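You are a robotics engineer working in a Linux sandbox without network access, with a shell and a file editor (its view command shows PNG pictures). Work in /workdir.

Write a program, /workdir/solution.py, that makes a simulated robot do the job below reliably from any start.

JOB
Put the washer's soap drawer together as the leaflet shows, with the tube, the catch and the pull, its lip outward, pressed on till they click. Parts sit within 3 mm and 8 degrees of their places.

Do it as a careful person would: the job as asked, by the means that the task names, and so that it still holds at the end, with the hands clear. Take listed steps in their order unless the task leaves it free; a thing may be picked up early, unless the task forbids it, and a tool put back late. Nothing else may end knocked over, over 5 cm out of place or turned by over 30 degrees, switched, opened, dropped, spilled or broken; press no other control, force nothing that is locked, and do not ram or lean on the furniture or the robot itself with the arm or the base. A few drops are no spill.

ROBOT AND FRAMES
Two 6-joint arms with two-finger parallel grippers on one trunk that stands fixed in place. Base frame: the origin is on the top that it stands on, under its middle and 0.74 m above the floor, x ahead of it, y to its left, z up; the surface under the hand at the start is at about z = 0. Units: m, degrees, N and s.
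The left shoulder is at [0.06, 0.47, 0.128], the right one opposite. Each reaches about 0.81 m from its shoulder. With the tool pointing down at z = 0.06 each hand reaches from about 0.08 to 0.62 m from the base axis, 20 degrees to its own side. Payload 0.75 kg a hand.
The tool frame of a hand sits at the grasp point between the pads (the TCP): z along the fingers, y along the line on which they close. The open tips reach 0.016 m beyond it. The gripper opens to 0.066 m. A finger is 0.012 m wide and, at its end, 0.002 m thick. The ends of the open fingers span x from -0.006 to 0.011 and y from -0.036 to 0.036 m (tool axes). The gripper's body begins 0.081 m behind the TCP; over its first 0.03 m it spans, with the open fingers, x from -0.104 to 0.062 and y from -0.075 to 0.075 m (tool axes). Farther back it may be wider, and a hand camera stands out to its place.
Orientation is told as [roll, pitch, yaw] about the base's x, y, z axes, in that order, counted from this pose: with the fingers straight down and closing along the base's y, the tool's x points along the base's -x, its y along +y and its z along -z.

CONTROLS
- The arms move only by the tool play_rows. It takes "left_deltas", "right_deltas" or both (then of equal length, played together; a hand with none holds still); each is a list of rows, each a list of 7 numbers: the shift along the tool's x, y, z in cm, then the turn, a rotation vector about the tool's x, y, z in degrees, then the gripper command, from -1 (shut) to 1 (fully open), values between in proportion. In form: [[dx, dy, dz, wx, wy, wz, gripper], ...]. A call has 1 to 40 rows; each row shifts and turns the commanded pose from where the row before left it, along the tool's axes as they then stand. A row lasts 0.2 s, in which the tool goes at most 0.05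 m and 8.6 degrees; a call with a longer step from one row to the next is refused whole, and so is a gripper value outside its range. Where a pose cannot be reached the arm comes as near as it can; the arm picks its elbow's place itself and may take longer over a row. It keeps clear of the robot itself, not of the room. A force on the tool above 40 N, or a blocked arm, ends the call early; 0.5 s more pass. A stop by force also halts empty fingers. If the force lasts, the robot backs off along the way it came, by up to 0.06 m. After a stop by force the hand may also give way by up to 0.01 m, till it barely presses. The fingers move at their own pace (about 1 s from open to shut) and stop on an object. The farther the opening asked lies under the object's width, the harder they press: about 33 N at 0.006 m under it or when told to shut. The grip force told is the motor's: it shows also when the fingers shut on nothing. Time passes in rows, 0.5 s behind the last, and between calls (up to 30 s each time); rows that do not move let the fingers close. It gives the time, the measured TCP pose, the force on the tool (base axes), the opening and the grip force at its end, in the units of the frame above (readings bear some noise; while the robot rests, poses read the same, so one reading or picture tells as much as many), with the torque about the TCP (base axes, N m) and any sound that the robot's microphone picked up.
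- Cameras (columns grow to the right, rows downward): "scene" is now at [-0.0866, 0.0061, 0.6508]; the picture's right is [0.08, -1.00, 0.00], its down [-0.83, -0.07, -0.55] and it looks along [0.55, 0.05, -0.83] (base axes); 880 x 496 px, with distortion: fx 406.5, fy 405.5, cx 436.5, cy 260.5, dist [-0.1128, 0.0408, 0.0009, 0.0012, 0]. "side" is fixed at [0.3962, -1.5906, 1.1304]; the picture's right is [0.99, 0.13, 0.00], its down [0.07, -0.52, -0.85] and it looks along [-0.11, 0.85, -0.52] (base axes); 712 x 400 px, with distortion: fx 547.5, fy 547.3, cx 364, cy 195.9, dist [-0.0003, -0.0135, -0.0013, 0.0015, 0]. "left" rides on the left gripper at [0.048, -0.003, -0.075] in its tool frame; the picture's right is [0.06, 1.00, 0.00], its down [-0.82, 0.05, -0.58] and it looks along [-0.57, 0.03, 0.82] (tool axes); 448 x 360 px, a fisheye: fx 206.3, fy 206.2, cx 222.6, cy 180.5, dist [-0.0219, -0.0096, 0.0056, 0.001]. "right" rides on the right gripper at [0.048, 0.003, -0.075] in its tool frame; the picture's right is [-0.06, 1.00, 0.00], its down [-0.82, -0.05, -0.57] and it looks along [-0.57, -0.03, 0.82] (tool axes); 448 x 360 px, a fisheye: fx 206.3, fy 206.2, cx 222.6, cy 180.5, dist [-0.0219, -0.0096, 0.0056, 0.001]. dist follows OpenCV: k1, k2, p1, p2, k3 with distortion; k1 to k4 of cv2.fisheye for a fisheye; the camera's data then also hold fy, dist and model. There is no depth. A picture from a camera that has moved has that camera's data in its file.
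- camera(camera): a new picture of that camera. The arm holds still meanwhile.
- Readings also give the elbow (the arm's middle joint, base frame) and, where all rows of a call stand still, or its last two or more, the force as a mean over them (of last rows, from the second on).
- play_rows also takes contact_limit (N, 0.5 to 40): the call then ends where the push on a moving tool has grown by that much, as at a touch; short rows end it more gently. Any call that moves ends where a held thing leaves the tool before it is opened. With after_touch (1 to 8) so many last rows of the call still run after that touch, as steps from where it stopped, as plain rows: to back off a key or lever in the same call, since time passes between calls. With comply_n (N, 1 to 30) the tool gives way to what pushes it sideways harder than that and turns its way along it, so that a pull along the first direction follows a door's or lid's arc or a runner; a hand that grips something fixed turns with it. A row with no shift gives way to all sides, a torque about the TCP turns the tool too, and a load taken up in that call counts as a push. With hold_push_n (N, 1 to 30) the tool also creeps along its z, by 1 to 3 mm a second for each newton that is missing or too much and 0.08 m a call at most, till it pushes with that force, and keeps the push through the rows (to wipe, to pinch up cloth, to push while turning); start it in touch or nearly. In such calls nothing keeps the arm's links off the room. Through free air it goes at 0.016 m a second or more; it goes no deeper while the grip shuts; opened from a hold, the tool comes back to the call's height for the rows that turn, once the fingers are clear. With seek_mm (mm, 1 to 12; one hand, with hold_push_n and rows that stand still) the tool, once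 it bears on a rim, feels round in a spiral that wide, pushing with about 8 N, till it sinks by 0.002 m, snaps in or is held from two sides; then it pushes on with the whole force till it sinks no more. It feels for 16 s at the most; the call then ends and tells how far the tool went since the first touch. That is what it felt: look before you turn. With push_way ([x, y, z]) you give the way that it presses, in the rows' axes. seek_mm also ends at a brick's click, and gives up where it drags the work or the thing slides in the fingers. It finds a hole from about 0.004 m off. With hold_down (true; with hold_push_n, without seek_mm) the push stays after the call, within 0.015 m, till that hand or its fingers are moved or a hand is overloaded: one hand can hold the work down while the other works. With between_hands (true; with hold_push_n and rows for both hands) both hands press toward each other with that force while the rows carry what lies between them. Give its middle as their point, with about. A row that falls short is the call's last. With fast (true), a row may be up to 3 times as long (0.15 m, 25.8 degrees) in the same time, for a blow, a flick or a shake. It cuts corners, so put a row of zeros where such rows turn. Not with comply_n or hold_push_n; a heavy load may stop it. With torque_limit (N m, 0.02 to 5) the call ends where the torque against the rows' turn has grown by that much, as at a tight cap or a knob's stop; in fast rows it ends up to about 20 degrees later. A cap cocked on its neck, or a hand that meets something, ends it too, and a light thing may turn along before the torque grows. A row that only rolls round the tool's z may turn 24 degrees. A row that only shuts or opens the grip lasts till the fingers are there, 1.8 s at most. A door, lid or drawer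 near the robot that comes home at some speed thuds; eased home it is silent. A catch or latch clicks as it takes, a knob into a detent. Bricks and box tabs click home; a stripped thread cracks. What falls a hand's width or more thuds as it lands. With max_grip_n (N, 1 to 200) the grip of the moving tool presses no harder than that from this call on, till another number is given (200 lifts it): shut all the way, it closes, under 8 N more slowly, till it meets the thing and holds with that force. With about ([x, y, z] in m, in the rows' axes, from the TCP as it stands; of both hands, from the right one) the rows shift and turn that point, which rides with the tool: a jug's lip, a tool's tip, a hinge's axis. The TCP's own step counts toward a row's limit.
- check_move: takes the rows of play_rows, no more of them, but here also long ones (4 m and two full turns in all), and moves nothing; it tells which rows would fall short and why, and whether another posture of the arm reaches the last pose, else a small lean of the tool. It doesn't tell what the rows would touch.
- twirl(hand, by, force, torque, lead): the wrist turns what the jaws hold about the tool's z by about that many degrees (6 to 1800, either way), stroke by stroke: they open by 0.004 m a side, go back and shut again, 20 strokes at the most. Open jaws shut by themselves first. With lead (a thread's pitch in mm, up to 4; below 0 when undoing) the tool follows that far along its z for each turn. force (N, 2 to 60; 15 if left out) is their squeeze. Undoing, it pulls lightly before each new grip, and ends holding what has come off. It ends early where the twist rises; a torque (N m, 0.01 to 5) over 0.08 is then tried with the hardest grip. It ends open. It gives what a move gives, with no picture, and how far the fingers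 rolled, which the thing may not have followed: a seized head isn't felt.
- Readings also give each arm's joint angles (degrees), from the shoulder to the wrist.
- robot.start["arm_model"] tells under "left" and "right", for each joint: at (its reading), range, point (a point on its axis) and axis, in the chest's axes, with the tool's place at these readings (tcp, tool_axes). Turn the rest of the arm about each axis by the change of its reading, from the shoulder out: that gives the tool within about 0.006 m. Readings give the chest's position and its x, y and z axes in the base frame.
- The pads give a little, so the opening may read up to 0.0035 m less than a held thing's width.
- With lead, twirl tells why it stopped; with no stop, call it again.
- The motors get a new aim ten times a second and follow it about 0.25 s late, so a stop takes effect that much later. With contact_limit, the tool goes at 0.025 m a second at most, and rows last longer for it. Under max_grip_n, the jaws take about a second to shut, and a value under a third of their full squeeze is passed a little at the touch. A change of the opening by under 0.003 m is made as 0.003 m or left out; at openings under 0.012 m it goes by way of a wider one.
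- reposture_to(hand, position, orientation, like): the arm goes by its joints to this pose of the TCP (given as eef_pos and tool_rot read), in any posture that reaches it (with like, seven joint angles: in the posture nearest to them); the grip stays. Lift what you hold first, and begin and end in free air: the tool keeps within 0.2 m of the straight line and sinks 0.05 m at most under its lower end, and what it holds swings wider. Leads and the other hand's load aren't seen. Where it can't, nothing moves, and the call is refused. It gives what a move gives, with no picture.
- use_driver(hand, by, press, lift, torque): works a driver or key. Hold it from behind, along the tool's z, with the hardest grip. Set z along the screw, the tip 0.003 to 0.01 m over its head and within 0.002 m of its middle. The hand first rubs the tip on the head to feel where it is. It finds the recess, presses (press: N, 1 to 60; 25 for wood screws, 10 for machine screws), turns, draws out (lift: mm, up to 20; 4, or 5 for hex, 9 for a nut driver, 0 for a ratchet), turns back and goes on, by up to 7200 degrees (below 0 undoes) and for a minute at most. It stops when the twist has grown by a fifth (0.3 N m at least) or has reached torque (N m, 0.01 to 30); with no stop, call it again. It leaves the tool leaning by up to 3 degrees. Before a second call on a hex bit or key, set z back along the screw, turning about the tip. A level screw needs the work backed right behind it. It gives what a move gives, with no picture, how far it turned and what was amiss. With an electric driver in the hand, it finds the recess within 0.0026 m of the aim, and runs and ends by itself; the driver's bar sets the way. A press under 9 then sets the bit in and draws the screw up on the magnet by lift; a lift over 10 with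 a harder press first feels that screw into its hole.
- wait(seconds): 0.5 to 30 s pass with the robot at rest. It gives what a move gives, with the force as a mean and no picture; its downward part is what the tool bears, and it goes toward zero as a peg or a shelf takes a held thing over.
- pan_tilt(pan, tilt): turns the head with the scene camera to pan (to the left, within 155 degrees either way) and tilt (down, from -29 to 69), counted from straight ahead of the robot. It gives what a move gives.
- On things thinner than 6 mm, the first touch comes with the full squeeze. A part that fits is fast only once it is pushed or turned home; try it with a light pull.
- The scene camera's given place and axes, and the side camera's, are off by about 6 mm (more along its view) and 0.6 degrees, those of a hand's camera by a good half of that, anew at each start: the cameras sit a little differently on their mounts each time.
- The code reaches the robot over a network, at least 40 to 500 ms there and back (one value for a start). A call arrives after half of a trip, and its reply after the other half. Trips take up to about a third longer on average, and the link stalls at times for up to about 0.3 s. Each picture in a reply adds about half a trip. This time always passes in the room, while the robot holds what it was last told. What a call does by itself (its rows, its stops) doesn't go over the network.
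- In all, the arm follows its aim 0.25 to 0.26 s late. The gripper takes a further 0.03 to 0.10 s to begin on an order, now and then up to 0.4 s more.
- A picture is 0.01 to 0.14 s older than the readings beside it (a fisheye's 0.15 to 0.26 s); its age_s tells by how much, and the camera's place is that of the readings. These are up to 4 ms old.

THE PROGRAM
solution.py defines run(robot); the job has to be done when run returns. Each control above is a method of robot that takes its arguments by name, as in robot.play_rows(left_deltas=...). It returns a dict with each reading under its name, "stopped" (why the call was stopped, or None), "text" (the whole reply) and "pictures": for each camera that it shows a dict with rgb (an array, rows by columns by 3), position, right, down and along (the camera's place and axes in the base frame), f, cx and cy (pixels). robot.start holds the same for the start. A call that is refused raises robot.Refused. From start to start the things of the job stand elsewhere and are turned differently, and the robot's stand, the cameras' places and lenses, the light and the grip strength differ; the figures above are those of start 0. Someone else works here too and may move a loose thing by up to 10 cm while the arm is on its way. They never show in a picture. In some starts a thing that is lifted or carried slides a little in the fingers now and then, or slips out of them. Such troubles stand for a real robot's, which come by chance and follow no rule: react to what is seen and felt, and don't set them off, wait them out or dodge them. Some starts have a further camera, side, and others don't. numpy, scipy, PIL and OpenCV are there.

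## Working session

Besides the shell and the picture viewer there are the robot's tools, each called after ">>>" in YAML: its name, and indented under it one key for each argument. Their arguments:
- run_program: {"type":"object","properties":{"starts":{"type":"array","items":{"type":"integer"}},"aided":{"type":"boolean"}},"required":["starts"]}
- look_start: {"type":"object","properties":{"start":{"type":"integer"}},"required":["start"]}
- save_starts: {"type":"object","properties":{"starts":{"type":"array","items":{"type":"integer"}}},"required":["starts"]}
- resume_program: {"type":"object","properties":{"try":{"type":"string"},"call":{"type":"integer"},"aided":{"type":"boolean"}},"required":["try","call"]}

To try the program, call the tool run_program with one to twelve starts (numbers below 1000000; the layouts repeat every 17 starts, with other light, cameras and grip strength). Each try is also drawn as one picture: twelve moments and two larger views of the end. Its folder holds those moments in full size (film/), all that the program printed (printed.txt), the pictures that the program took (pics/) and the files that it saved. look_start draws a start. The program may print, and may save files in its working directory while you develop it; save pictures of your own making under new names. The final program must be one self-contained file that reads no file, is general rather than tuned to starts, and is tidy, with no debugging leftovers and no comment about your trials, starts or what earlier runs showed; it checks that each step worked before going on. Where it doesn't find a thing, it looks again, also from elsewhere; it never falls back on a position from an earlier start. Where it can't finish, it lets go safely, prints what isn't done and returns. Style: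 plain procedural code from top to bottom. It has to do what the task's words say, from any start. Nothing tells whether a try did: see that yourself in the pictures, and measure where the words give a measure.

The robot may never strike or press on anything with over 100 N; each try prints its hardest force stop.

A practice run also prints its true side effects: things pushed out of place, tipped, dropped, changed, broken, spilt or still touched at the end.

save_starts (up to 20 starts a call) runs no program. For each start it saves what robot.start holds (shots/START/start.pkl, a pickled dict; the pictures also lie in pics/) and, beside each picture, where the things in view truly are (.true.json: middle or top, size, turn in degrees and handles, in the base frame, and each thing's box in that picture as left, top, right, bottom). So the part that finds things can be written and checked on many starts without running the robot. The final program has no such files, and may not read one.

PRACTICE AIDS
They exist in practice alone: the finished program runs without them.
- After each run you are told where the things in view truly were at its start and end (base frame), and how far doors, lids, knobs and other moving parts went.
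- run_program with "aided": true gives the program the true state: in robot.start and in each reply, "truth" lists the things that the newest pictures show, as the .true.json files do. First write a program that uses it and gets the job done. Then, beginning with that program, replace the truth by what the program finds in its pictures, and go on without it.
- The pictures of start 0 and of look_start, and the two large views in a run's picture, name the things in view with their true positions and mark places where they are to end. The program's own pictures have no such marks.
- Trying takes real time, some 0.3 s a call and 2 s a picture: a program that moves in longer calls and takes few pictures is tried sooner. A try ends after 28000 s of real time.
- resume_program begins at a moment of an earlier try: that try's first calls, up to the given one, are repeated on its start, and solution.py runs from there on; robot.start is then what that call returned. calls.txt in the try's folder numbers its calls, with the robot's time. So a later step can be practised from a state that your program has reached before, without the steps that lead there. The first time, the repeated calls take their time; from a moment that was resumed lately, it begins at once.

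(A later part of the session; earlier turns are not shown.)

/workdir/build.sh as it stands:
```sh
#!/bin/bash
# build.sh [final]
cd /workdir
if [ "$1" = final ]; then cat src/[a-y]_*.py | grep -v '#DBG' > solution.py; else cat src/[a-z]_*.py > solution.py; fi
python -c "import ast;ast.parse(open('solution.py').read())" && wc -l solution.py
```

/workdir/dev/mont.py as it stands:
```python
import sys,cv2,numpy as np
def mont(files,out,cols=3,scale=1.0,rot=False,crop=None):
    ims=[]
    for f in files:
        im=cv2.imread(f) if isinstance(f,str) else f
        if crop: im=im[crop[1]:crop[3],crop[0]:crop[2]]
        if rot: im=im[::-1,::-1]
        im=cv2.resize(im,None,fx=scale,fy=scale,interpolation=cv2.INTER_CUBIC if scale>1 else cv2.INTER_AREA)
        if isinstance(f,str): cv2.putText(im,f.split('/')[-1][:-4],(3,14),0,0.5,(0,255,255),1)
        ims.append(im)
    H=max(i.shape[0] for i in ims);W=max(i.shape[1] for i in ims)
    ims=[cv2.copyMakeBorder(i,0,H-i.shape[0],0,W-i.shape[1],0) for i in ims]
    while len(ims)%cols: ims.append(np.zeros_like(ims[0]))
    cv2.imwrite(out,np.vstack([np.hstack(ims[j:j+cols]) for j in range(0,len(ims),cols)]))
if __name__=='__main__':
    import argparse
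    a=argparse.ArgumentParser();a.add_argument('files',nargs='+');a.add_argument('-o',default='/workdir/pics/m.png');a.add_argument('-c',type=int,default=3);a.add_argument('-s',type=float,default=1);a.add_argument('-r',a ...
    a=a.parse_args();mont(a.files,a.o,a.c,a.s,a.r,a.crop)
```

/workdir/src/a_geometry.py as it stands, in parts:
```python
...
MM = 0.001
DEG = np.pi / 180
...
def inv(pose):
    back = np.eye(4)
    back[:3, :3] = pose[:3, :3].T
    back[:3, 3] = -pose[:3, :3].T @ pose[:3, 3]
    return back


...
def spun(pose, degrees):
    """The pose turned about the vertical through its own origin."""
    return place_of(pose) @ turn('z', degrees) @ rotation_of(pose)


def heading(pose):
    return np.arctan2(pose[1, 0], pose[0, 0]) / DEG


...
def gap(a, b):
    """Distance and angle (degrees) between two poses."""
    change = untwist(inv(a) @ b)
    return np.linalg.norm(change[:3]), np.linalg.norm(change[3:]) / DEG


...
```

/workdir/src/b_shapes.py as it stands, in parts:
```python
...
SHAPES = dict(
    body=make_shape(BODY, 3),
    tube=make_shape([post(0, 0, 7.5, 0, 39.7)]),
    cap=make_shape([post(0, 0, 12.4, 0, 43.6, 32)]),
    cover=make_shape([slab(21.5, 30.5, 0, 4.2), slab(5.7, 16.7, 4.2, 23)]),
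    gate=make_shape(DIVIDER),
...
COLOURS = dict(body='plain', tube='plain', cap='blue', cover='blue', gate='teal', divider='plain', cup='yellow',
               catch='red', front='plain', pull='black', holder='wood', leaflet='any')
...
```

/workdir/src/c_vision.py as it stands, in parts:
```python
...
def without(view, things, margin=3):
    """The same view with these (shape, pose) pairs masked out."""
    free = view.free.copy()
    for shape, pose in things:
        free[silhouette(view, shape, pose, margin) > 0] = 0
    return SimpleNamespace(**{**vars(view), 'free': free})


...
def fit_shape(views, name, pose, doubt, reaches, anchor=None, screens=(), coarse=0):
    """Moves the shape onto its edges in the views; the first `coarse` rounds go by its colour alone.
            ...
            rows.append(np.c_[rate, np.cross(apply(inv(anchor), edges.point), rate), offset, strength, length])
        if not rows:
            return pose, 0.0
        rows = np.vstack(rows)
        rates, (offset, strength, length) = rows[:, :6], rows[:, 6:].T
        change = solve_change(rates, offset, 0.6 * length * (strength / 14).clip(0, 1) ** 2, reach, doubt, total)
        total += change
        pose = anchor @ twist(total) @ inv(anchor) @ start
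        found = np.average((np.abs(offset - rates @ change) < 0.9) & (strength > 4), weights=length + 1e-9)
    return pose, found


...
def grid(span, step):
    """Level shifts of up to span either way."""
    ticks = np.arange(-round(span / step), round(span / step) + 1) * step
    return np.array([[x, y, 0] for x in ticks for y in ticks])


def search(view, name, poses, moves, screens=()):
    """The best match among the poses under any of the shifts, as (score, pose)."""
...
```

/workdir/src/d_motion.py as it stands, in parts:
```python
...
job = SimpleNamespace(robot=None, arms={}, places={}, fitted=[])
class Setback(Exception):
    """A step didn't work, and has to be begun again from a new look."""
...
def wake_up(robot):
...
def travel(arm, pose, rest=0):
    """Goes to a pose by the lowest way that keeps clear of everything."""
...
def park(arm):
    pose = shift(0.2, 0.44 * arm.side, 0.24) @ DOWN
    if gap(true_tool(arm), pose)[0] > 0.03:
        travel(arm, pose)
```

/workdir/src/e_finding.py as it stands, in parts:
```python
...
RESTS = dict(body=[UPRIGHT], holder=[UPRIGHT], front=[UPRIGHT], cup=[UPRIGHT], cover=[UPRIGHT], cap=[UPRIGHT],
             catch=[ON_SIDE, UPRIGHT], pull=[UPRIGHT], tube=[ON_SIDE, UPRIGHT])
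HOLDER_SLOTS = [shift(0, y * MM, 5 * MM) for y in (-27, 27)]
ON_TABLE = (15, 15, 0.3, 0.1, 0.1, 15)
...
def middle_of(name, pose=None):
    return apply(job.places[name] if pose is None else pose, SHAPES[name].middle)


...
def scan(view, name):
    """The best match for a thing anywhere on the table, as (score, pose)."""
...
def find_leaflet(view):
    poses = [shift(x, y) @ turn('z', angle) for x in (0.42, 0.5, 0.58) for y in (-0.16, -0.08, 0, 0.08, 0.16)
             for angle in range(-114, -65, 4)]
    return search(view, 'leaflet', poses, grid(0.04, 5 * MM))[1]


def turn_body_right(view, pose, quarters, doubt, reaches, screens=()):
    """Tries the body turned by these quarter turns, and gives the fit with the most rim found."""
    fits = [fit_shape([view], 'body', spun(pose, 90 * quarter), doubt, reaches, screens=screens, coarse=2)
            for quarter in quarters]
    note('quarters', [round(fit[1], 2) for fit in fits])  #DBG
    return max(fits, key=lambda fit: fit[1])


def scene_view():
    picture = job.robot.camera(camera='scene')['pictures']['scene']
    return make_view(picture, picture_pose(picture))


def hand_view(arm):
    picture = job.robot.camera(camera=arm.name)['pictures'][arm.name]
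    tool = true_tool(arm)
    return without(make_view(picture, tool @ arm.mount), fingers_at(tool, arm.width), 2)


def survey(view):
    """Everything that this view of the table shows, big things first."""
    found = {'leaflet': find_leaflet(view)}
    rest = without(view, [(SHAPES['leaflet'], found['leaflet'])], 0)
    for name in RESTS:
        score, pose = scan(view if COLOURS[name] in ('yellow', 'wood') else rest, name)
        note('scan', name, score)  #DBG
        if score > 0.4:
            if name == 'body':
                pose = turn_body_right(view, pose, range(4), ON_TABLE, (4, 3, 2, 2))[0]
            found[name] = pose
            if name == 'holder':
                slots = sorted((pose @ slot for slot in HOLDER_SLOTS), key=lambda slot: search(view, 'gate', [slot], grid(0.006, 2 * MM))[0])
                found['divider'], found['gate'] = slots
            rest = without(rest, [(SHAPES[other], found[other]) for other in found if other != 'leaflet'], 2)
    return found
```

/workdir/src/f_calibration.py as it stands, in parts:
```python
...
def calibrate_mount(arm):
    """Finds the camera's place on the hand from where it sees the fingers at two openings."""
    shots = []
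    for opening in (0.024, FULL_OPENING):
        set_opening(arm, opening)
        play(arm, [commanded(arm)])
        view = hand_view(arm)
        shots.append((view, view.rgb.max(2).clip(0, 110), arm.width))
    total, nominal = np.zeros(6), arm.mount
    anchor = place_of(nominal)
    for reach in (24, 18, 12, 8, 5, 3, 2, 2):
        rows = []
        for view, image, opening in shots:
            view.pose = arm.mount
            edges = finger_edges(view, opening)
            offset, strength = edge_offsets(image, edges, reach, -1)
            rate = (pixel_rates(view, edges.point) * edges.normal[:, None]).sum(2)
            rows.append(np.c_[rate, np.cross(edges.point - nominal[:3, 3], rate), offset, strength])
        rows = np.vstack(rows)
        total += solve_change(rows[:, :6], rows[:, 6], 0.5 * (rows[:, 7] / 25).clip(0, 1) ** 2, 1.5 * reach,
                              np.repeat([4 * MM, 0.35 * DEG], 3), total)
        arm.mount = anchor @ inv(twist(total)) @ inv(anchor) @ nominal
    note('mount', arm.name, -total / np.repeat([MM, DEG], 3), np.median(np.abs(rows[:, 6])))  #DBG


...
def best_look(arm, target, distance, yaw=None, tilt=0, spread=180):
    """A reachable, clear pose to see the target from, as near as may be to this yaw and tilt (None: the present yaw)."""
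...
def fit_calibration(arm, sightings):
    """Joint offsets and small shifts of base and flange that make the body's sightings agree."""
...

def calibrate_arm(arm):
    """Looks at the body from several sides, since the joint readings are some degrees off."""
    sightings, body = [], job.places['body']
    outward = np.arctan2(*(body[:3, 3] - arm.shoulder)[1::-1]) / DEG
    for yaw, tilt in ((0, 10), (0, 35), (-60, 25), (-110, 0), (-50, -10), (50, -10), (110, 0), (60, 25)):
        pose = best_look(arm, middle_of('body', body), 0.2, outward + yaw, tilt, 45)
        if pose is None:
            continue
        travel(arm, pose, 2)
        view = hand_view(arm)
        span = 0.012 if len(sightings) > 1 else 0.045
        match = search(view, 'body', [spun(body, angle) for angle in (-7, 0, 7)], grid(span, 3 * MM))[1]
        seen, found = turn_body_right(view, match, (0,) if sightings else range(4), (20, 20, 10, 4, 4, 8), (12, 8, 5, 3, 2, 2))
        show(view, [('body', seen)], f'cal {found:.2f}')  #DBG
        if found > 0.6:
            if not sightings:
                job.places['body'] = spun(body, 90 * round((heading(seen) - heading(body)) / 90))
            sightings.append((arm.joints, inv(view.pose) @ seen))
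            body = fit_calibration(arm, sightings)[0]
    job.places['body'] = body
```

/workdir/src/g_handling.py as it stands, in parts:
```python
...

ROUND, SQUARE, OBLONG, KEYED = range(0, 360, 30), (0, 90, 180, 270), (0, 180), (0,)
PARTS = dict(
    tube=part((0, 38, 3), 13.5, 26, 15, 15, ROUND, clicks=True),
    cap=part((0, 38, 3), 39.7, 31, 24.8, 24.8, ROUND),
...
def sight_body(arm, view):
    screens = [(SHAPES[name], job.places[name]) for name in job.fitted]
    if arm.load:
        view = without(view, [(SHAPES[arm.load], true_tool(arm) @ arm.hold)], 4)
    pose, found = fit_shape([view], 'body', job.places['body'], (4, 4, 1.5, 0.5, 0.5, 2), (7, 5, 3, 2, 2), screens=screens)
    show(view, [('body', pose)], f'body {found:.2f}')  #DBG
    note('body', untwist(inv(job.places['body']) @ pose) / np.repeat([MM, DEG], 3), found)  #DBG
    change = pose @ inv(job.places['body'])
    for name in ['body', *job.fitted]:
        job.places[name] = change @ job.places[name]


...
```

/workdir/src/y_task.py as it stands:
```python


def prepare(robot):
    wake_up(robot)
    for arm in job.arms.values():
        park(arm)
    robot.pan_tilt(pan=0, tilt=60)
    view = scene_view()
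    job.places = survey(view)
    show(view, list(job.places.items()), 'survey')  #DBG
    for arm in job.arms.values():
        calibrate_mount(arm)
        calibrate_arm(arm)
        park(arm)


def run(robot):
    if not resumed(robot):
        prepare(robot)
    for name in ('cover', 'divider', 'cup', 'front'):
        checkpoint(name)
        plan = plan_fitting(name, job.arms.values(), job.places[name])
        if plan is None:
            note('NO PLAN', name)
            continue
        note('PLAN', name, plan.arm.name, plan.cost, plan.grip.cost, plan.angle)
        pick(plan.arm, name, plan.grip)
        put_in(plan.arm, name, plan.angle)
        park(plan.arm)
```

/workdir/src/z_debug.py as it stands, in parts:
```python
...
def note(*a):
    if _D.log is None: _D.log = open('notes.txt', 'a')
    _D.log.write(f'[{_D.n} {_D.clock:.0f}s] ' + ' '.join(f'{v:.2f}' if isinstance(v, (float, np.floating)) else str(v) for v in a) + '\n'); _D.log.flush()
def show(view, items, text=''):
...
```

```bash
cd /workdir; python - <<'EOF'
p='/workdir/src/f_calibration.py'; s=open(p).read()
i=s.index("def calibrate_arm(arm):")
s=s[:i]+'''def calibrate_arm(arm):
    """Looks at the body from several sides, since the joint readings are some degrees off."""
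    sightings, body, missed = [], job.places['body'], 0
    before = body
    outward = np.arctan2(*(body[:3, 3] - arm.shoulder)[1::-1]) / DEG
    for yaw, tilt in ((0, 10), (0, 35), (-60, 25), (-110, 0), (-50, -10), (50, -10), (110, 0), (60, 25)):
        pose = best_look(arm, middle_of('body', body), 0.2, outward + yaw, tilt, 45)
        if pose is None:
            continue
        travel(arm, pose, 2)
        view = hand_view(arm)
        match = search(view, 'body', [spun(body, angle) for angle in (-7, 0, 7)], grid(0.045, 3 * MM))[1]
        guesses = [(match, 2), (body, 0)] if sightings else [(spun(match, angle), 2) for angle in SQUARE]
        seen, found = best_body_fit(view, guesses, (20, 20, 10, 4, 4, 8), (12, 8, 5, 3, 2, 2))
        show(view, [('body', seen)], f'cal {found:.2f}')  #DBG
        if found < 0.55:
            missed += 1
            if missed > 1:
                raise Setback('the body is not where it was')
            continue
        if not sightings:
            job.places['body'] = spun(body, 90 * round((heading(seen) - heading(body)) / 90))
        sightings.append((arm.joints, inv(view.pose) @ seen))
        body, misses = fit_calibration(arm, sightings)
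        if misses.max() > 7:
            raise Setback('the sightings of the body disagree')
    job.places['body'] = body
    look_round()
    if len(sightings) < 4 or gap(job.places['body'], before)[0] > 8 * MM:
        raise Setback('the body has moved')
'''
s=s.replace("""            view.pose = arm.mount
""","""            view.pose = arm.mount
""")
open(p,'w').write(s)
p='/workdir/src/e_finding.py'; s=open(p).read()
i=s.index("def turn_body_right"); j=s.index("def scene_view")
s=s[:i]+'''def best_body_fit(view, guesses, doubt, reaches):
    """Fits the body from each (pose, coarse rounds) guess, and gives the fit with the most rim found."""
    fits = [fit_shape([view], 'body', pose, doubt, reaches, screens=with_body(pose, job.fitted), coarse=coarse)
            for pose, coarse in guesses]
    note('body fits', np.array([fit[1] for fit in fits]))  #DBG
    return max(fits, key=lambda fit: fit[1])


def with_body(pose, names):
    """The shapes and poses of these fitted parts, were the body at this pose."""
    return [(SHAPES[name], pose @ inv(job.places['body']) @ job.places[name]) for name in names]


def move_body(pose):
    for name, (_, moved) in zip(job.fitted, with_body(pose, job.fitted)):
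        job.places[name] = moved
    job.places['body'] = pose


'''+s[j:]
i=s.index("def survey(view)")
s=s[:i]+'''def find_body(view):
    score, pose = scan(view, 'body')
    if score < 0.5:
        return None
    if 'body' not in job.places:
        return best_body_fit(view, [(spun(pose, angle), 2) for angle in SQUARE], ON_TABLE, (4, 3, 2, 2))[0]
    pose = min((spun(pose, angle) for angle in SQUARE), key=lambda turned: gap(turned, job.places['body'])[1])
    return best_body_fit(view, [(pose, 2), (job.places['body'], 0)], ON_TABLE, (4, 3, 2, 2))[0]


def survey(view, wanted):
    """Finds the wanted things in a view of the table, big ones first, and gives the names of those found."""
    if 'leaflet' not in job.places:
        job.places['leaflet'] = find_leaflet(view)
    found = []
    for name in wanted:
        known = [other for other in job.places if other not in wanted or other in found]
        if COLOURS[name] in ('yellow', 'wood'):
            known.remove('leaflet')
        if name == 'body':
            known = ['leaflet']
        rest = without(view, [(SHAPES[other], job.places[other]) for other in known if other not in DIVIDERS], 1)
        if name == 'body':
            pose = find_body(rest)
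            if pose is not None:
                move_body(pose)
                found.append(name)
            continue
        score, pose = scan(rest, name)
        note('scan', name, score)  #DBG
        if score > 0.35:
            job.places[name] = pose
            found.append(name)
            if name == 'holder' and 'gate' not in job.fitted:
                slots = sorted((pose @ slot for slot in HOLDER_SLOTS), key=lambda slot: search(view, 'gate', [slot], grid(0.006, 2 * MM))[0])
                job.places['divider'], job.places['gate'] = slots
    show(view, list(job.places.items()), 'survey')  #DBG
    return found


def look_round():
    """Parks the arms and finds every loose thing anew with the head camera, turning it till all are seen."""
    for arm in job.arms.values():
        park(arm)
    wanted = [name for name in RESTS if name not in job.fitted]
    for pan, tilt in ((0, 60), (25, 60), (-25, 60)):
        job.robot.pan_tilt(pan=pan, tilt=tilt)
        found = survey(scene_view(), wanted)
        wanted = [name for name in wanted if name not in found]
        if not wanted:
            break
'''
s=s.replace("HOLDER_SLOTS =","ROUND, SQUARE, OBLONG, KEYED = range(0, 360, 30), (0, 90, 180, 270), (0, 180), (0,)\nDIVIDERS = ('gate', 'divider')\nHOLDER_SLOTS =")
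open(p,'w').write(s)
p='/workdir/src/g_handling.py'; s=open(p).read()
s=s.replace("ROUND, SQUARE, OBLONG, KEYED = range(0, 360, 30), (0, 90, 180, 270), (0, 180), (0,)\n","")
s=s.replace("""    change = pose @ inv(job.places['body'])
    for name in ['body', *job.fitted]:
        job.places[name] = change @ job.places[name]
""","    move_body(pose)\n")
open(p,'w').write(s)
p='/workdir/src/c_vision.py'; s=open(p).read()
s=s.replace("(np.abs(offset - rates @ change) < 0.9)","(np.abs(offset - rates @ change) < 1.2)")
open(p,'w').write(s)
p='/workdir/src/y_task.py'; s=open(p).read()
i=s.index("def prepare"); j=s.index("def run")
s=s[:i]+'''def prepare(robot):
    wake_up(robot)
    look_round()
    for arm in job.arms.values():
        calibrate_mount(arm)
        for attempt in range(3):
            try:
                calibrate_arm(arm)
                break
            except Setback as setback:
                note('SETBACK', setback)
                look_round()


'''+s[j:]
open(p,'w').write(s)
EOF
./build.sh
```

```text
1145 solution.py
```

>>> run_program:
  starts: [5]
  aided: true

```text
start 5: the program ran to its end; ended at 263 s after 121 calls; force stops 0; side effects: sd wall is still touched; picture: runs/011_start5/film.png
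truly, at the start (base frame, m): soap drawer body middle [0.154, -0.039, 0.022], turned 93.0 degrees; siphon cap middle [0.053, -0.205, 0.022], turned 111.0 degrees; softener cover middle [0.271, -0.247, 0.012], turned -110.0 degrees; liquid gate middle [0.283, 0.039, 0.033], turned -90.0 degrees; soak divider middle [0.336, 0.039, 0.033], turned -90.0 degrees; bleach cup middle [0.392, -0.321, 0.027], turned -67.0 degrees; drawer front middle [0.059, 0.146, 0.032], turned -85.0 degrees; siphon tube middle [0.182, -0.226, 0.008], turned 109.0 degrees; release catch middle [0.04, -0.289, 0.008], turned -68.0 degrees; drawer pull middle [0.241, 0.275, 0.007], turned -117.0 degrees; soap drawer leaflet middle [0.5, 0.067, 0.133], turned -91.0 degrees
truly, at the end (base frame, m): soap drawer body middle [0.144, -0.103, 0.022], turned 95.0 degrees; siphon cap middle [0.053, -0.205, 0.022], turned 111.0 degrees; softener cover middle [0.193, -0.099, 0.047], turned -85.0 degrees; liquid gate middle [0.28, 0.04, 0.033], turned -90.0 degrees; soak divider middle [0.16, -0.05, 0.067], turned -88.0 degrees; bleach cup middle [0.392, -0.321, 0.027], turned -67.0 degrees; drawer front middle [0.059, 0.146, 0.032], turned -85.0 degrees; siphon tube middle [0.182, -0.226, 0.008], turned 109.0 degrees; release catch middle [0.04, -0.289, 0.008], turned -68.0 degrees; drawer pull middle [0.241, 0.275, 0.007], turned -117.0 degrees; divider holder middle [0.307, 0.039, 0.011], turned -90.0 degrees; soap drawer leaflet middle [0.5, 0.067, 0.133], turned -91.0 degrees
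Traceback (most recent call last):
  File "solution.py", line 1143, in run
    try: _run(_Proxy(robot))
         ~~~~^^^^^^^^^^^^^^^
  File "solution.py", line 1097, in run
    put_in(plan.arm, name, plan.angle)
    ~~~~~~^^^^^^^^^^^^^^^^^^^^^^^^^^^^
  File "solution.py", line 1059, in put_in
    reply = play(arm, [commanded(arm)] * 3, hold_push_n=12, seek_mm=4)
  File "solution.py", line 506, in play
    raise Setback(reply['stopped'])
<run_path>.Setback: stopped in row 3 (left hand): it sank and bears again, or is held from two sides; the commanded pose is now the measured one

real 323 cpu 39 calls 121
```

```bash
cd /workdir; grep -E "SETBACK" runs/011_start5/notes.txt; sed -n '/CHECKPOINT/,$p' runs/011_start5/notes.txt | grep -vE "^(left|right|chest|head|clock)|shown" | cut -c1-330; ls runs/011_start5/shown | tail -1
```

```text
[16 32s] SETBACK the sightings of the body disagree
[63 138s] CHECKPOINT 63 cover
[63 138s] PLAN cover right 0.28 0.00 0
[63 138s] travel right [ 273.25 -253.82   96.21] room 30.00 20.00 0 13
[65 149s] sight cover [-5.42 -1.08  0.39] [ 265.53 -251.68    0.4 ] 69.10
[65 149s] travel right [ 268.23 -252.84   57.41] room 22.70 20.00 0 18
[67 154s] sight cover [ 0.13  0.41 -0.67] [ 265.67 -251.27   -0.26] 69.31
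[69 158s] settle 0 [-1.06 -0.01 -2.69] [-0.06 -0.31 -0.24 -0.13  0.4  -0.45]
[71 162s] settle 0 [ 0.63 -0.83  0.  ] [-0.05 -0.03  0.04  0.47 -0.1  -0.22]
[72 164s] settle 1 [0.94 0.02 1.15] [ 0.15  0.19  0.03 -0.05  0.03  0.3 ]
[73 167s] settle 2 [ 1.14 -0.21  0.85] [ 0.17  0.1   0.07  0.01 -0.02  0.29]
[75 169s] gripped 10.80 11.40 [ 0.43 -1.07  1.33  0.41  0.19 -0.01]
[76 169s] hold cover [ 0.04 -0.09 -0.84  0.13 -0.09  0.02] 10.80
[78 171s] hold cover [-0.15  0.05  0.    0.26 -0.4  -0.06] 10.80
[78 171s] travel right [ 186.82 -104.45   88.15] room 20.00 18.00 0.10 10
[80 174s] hold cover [ 0.42 -0.04  0.39 -0.16  1.51 -0.09] 10.80
[80 174s] body [-0.1   0.04 -0.55  0.01  0.18 -0.96] 0.64
[82 178s] settle 0 [ 1.11 -2.03 -3.12] [-0.07 -0.29 -0.25  0.65  0.11 -0.31]
[83 180s] settle 1 [ 0.14  0.06 -0.03] [ 0.02 -0.08  0.11 -0.02 -0.11  0.34]
[84 180s] hold cover [ 0.33 -0.01 -0.37  0.22 -1.82  0.17] 10.80
[84 180s] body [ 0.1   2.45  0.2  -0.12 -0.6   0.02] 0.56
[85 183s] settle 0 [-0.31  0.23  0.56] [-0.03 -0.08  0.23 -0.05 -0.32 -0.13]
[85 183s] hover [ 0.24  0.3  13.06  0.11  0.14 -0.11]
[86 183s] hold cover [-0.36 -0.04  0.45 -0.51  1.67 -0.27] 10.80
[87 185s] peck [-0.45 -2.5   4.22 -0.49  0.21  0.47] [0.1 1.1 0.6]
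[88 185s] hold cover [ 0.54  0.62 -0.83 -2.02  5.1  -0.11] 10.80
[89 197s] REPLY play_rows None ["right joints allow a turn about the tool's z of: [110.0, -230.0]", 'the right tool went since the first touch: [0.0071, -0.0071, -0.0017]']
[89 197s] seek [-6.48 -7.77  0.37  4.33 -2.42  0.83] [1.7 3.9 8.2] clock: 196.9
the right tool went since the first touch: [0.0071, -0.0071, -0.0017]
[90 197s] hold cover [-0.33  0.51 -0.53 -2.99  0.58 -0.53] 10.80
[90 197s] body [ 0.93 -0.53  0.24  0.01 -0.    0.17] 0.09
[94 202s] sight cover [ 0.67 -3.94  0.47] [ 188.69 -115.84   36.14] 92.60
[94 202s] travel right [ 200. -440.  240.] room 24.51 20.00 0 14
[95 205s] CHECKPOINT 95 divider
[95 205s] PLAN divider left 0.43 0.00 0
[95 205s] travel left [341.89  42.82 110.2 ] room 30.00 20.00 0 17
[97 210s] sight divider [-0.73 -5.33 -0.05] [335.04  34.73   4.94] 90.43
[97 210s] travel left [333.47  31.93  96.93] room 18.93 17.14 0 17
[99 214s] sight divider [ 0.18 -0.12  0.49] [335.22  34.61   5.43] 90.25
[101 218s] settle 0 [ 3.12  3.31 -6.05] [ 0.09 -0.66 -0.07 -1.42 -0.06  0.3 ]
[102 221s] settle 1 [-0.35  0.51 -3.73] [-0.08 -0.19 -0.39  0.21  0.39  0.13]
[104 224s] settle 0 [-0.01 -0.43  1.85] [ 0.12  0.27 -0.11 -0.23  0.15 -0.11]
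[106 226s] gripped 10.80 11.40 [0.4  0.28 0.42 0.   0.19 0.11]
[107 226s] hold divider [-0.28 -0.31  0.18 -0.37  1.46  0.11] 10.80
[109 228s] hold divider [-0.02  0.85  0.16  0.65 -0.87 -2.16] 10.80
[109 228s] travel left [152.54 -58.73 126.55] room 19.16 7.92 0.14 12
[111 232s] hold divider [-0.17 -3.56  0.09 -0.03  0.6   1.54] 10.80
[111 232s] body [-4.   -0.56  4.83 -0.2   0.76  0.6 ] 0.35
[113 236s] settle 0 [-0.73  1.77 -2.5 ] [ 0.11 -0.15 -0.21 -0.13 -0.15 -0.34]
[114 238s] settle 1 [ 0.16  0.74 -0.69] [-0.08 -0.13  0.1   0.09 -0.22 -0.04]
[115 238s] hold divider [-0.08  2.87  0.23 -0.89 -0.58  0.42] 10.80
[115 238s] body [ 0.65 -1.22  0.91 -0.13  0.03  0.07] 0.39
[116 241s] settle 0 [ 0.13 -0.85  0.92] [-0.    0.29 -0.33  0.01  0.45  0.35]
[117 243s] settle 1 [-0.38 -0.12 -0.47] [ 0.11 -0.23  0.33 -0.15 -0.26 -0.15]
[117 243s] hover [-0.09  0.39 43.53 -0.12 -0.18 -0.27]
[118 243s] hold divider [-0.1  -2.81  0.05  0.66  0.45 -0.51] 10.80
[119 245s] peck [-0.48 -0.52 34.65 -0.07 -0.14  0.21] [ 0.2 -4.9  3.2]
[120 245s] hold divider [ 0.    2.7   0.06 -0.19 -0.56  1.2 ] 10.80
[121 263s] REPLY play_rows stopped in row 3 (left hand): it sank and bears again, or is held from two sides; the commanded pose is now the measured one ["left joints allow a turn about the tool's z of: [160.0, -180.0]", 'the left tool went since the first touch: [-0.0004, -0.0003, -0.0069]', 'stopped in row 3 (left hand): it san
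[121 263s] Traceback (most recent call last):
  File "solution.py", line 1143, in run
    try: _run(_Proxy(robot))
         ~~~~^^^^^^^^^^^^^^^
  File "solution.py", line 1097, in run
    put_in(plan.arm, name, plan.angle)
    ~~~~~~^^^^^^^^^^^^^^^^^^^^^^^^^^^^
  File "solution.py", line 1059, in put_in
    reply = play(arm, [commanded(arm)] * 3, hold_push_n=12, seek_mm=4)
  File "solution.py", line 506, in play
    raise Setback(reply['stopped'])
<run_path>.Setback: stopped in row 3 (left hand): it sank and bears again, or is held from two sides; the commanded pose is now the measured one

046.jpg
```

```bash
cd /workdir; python dev/mont.py runs/011_start5/shown/0{23,26,28,30,31,32,33,34,35}.jpg -c 3 -s 0.8 --crop 60 0 836 460;  python dev/mont.py runs/011_start5/shown/0{37,38,39,41,42,44,46}.jpg -c 3 -s 0.8 --crop 60 0 836 460 -o pics/m0.png
```

```text
(no output)
```

View /workdir/pics/m.png

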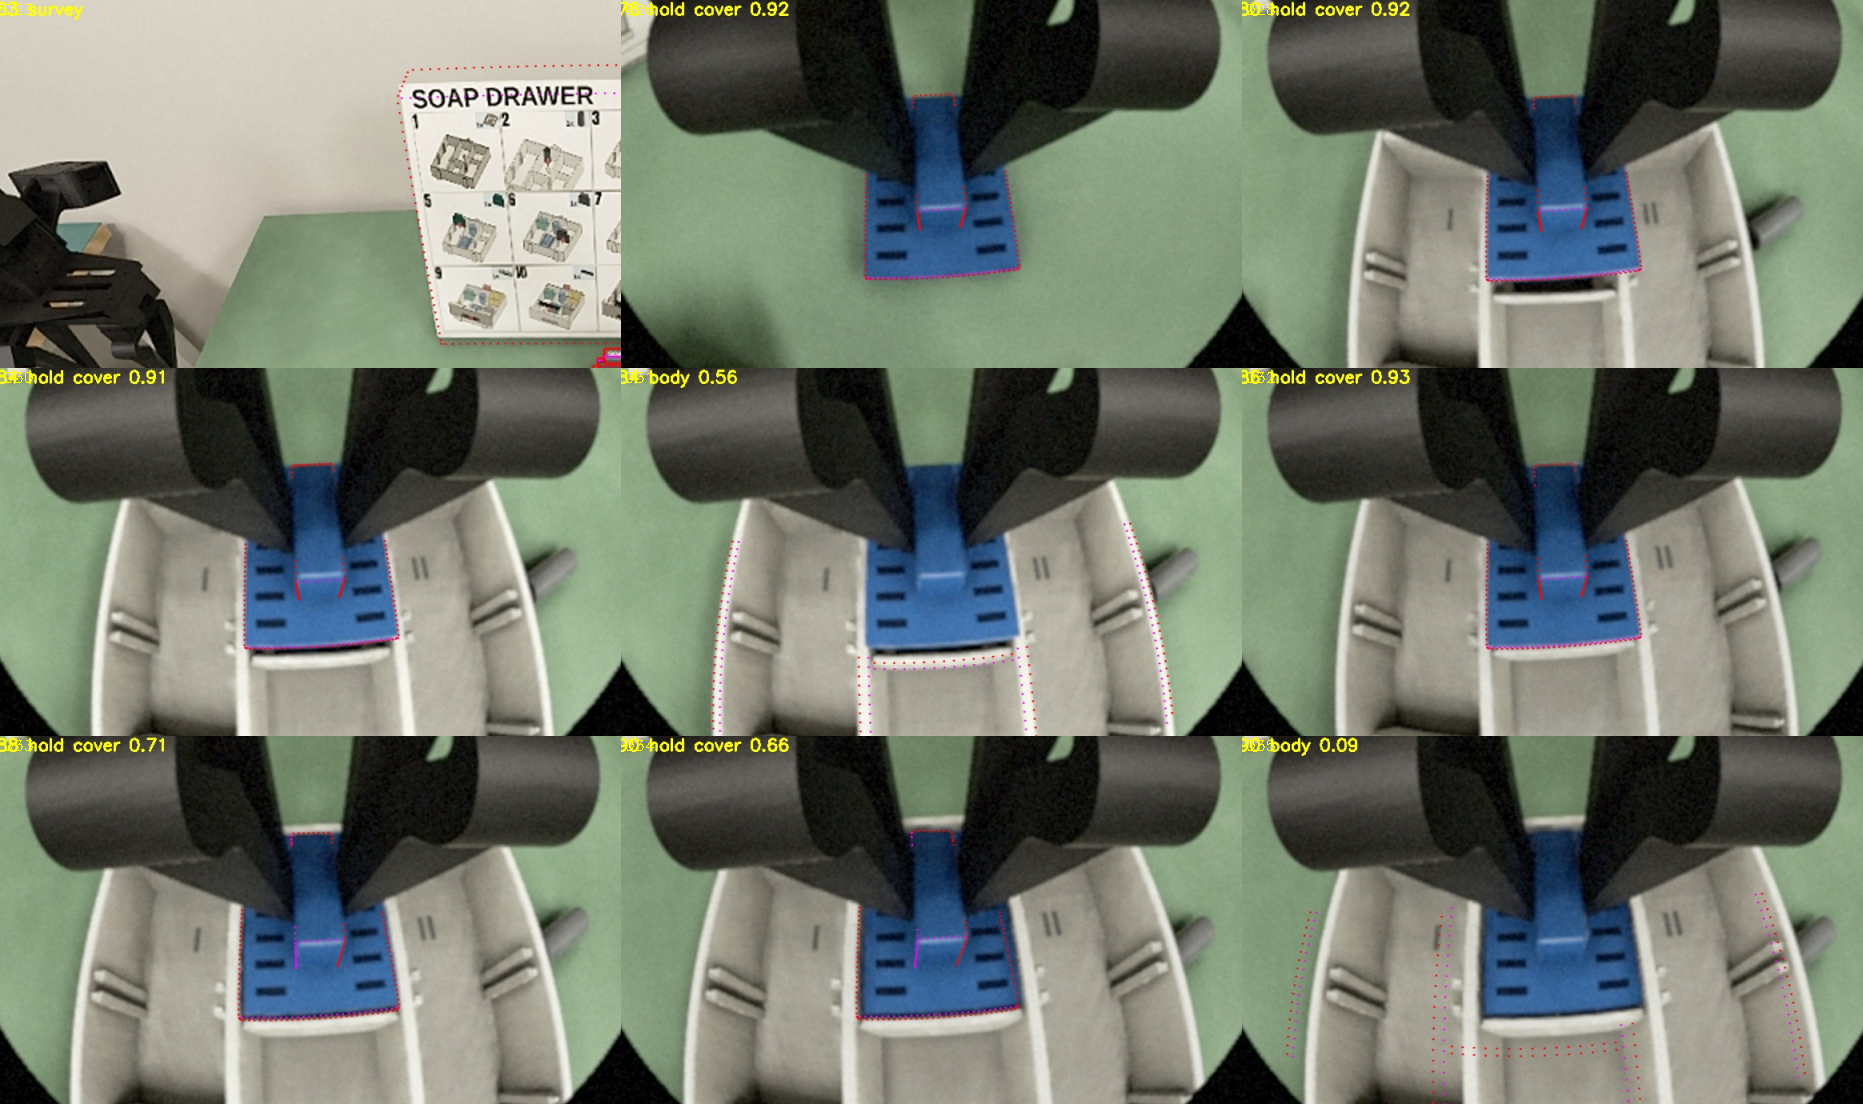

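View /workdir/pics/m0.png

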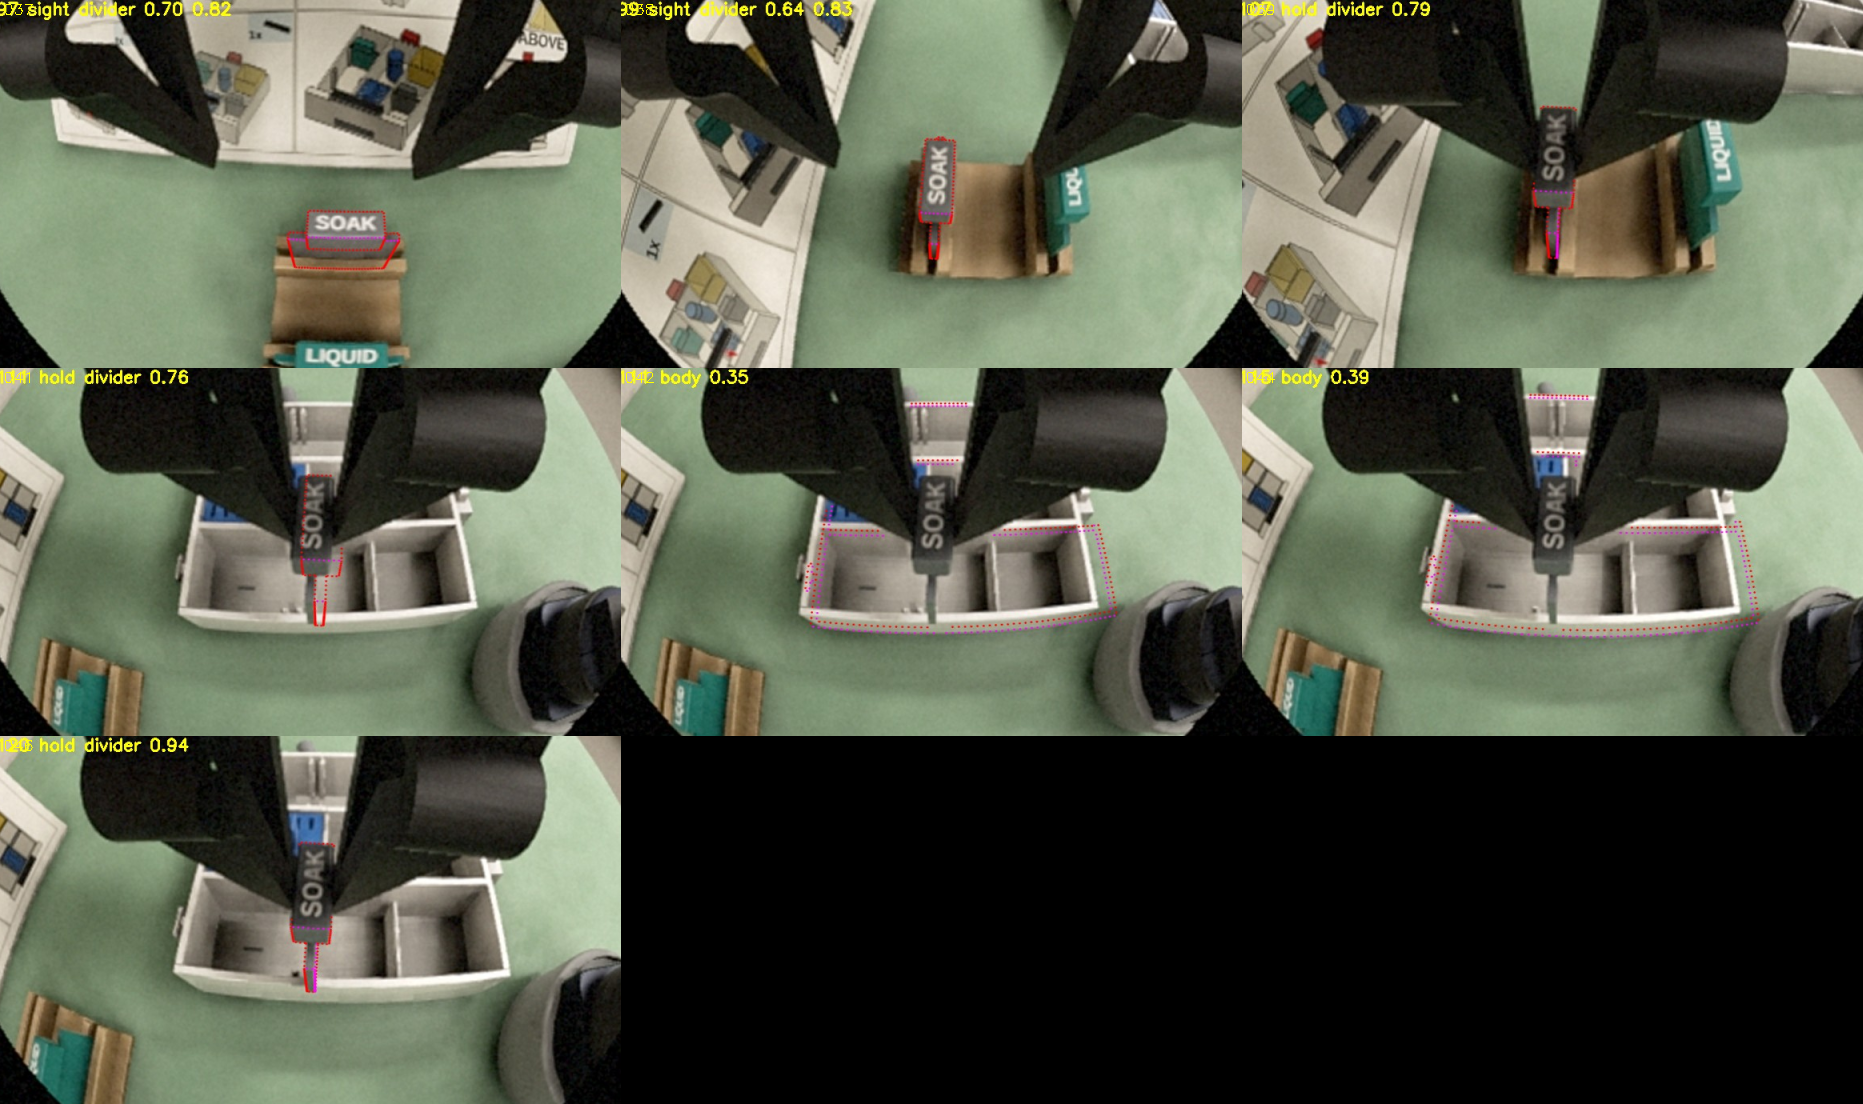

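```bash
cd /workdir; cat > dev/t.py <<'EOF'
exec(open('dev/lib.py').read())
ims=[]
for n,c in ((80,(100,60,350,200)),(88,(100,60,350,200))):
    d=pickle.load(open(f'runs/011_start5/raw/{n:04d}.pkl','rb')); im=d['pic']['rgb'][::-1,::-1,::-1][::1]
    im=im[230:360,90:360]; ims.append(cv2.resize(im,None,fx=6,fy=6,interpolation=cv2.INTER_CUBIC))
mont(ims,'pics/m.png',1)
EOF
python dev/t.py
```

```text
(no output)
```

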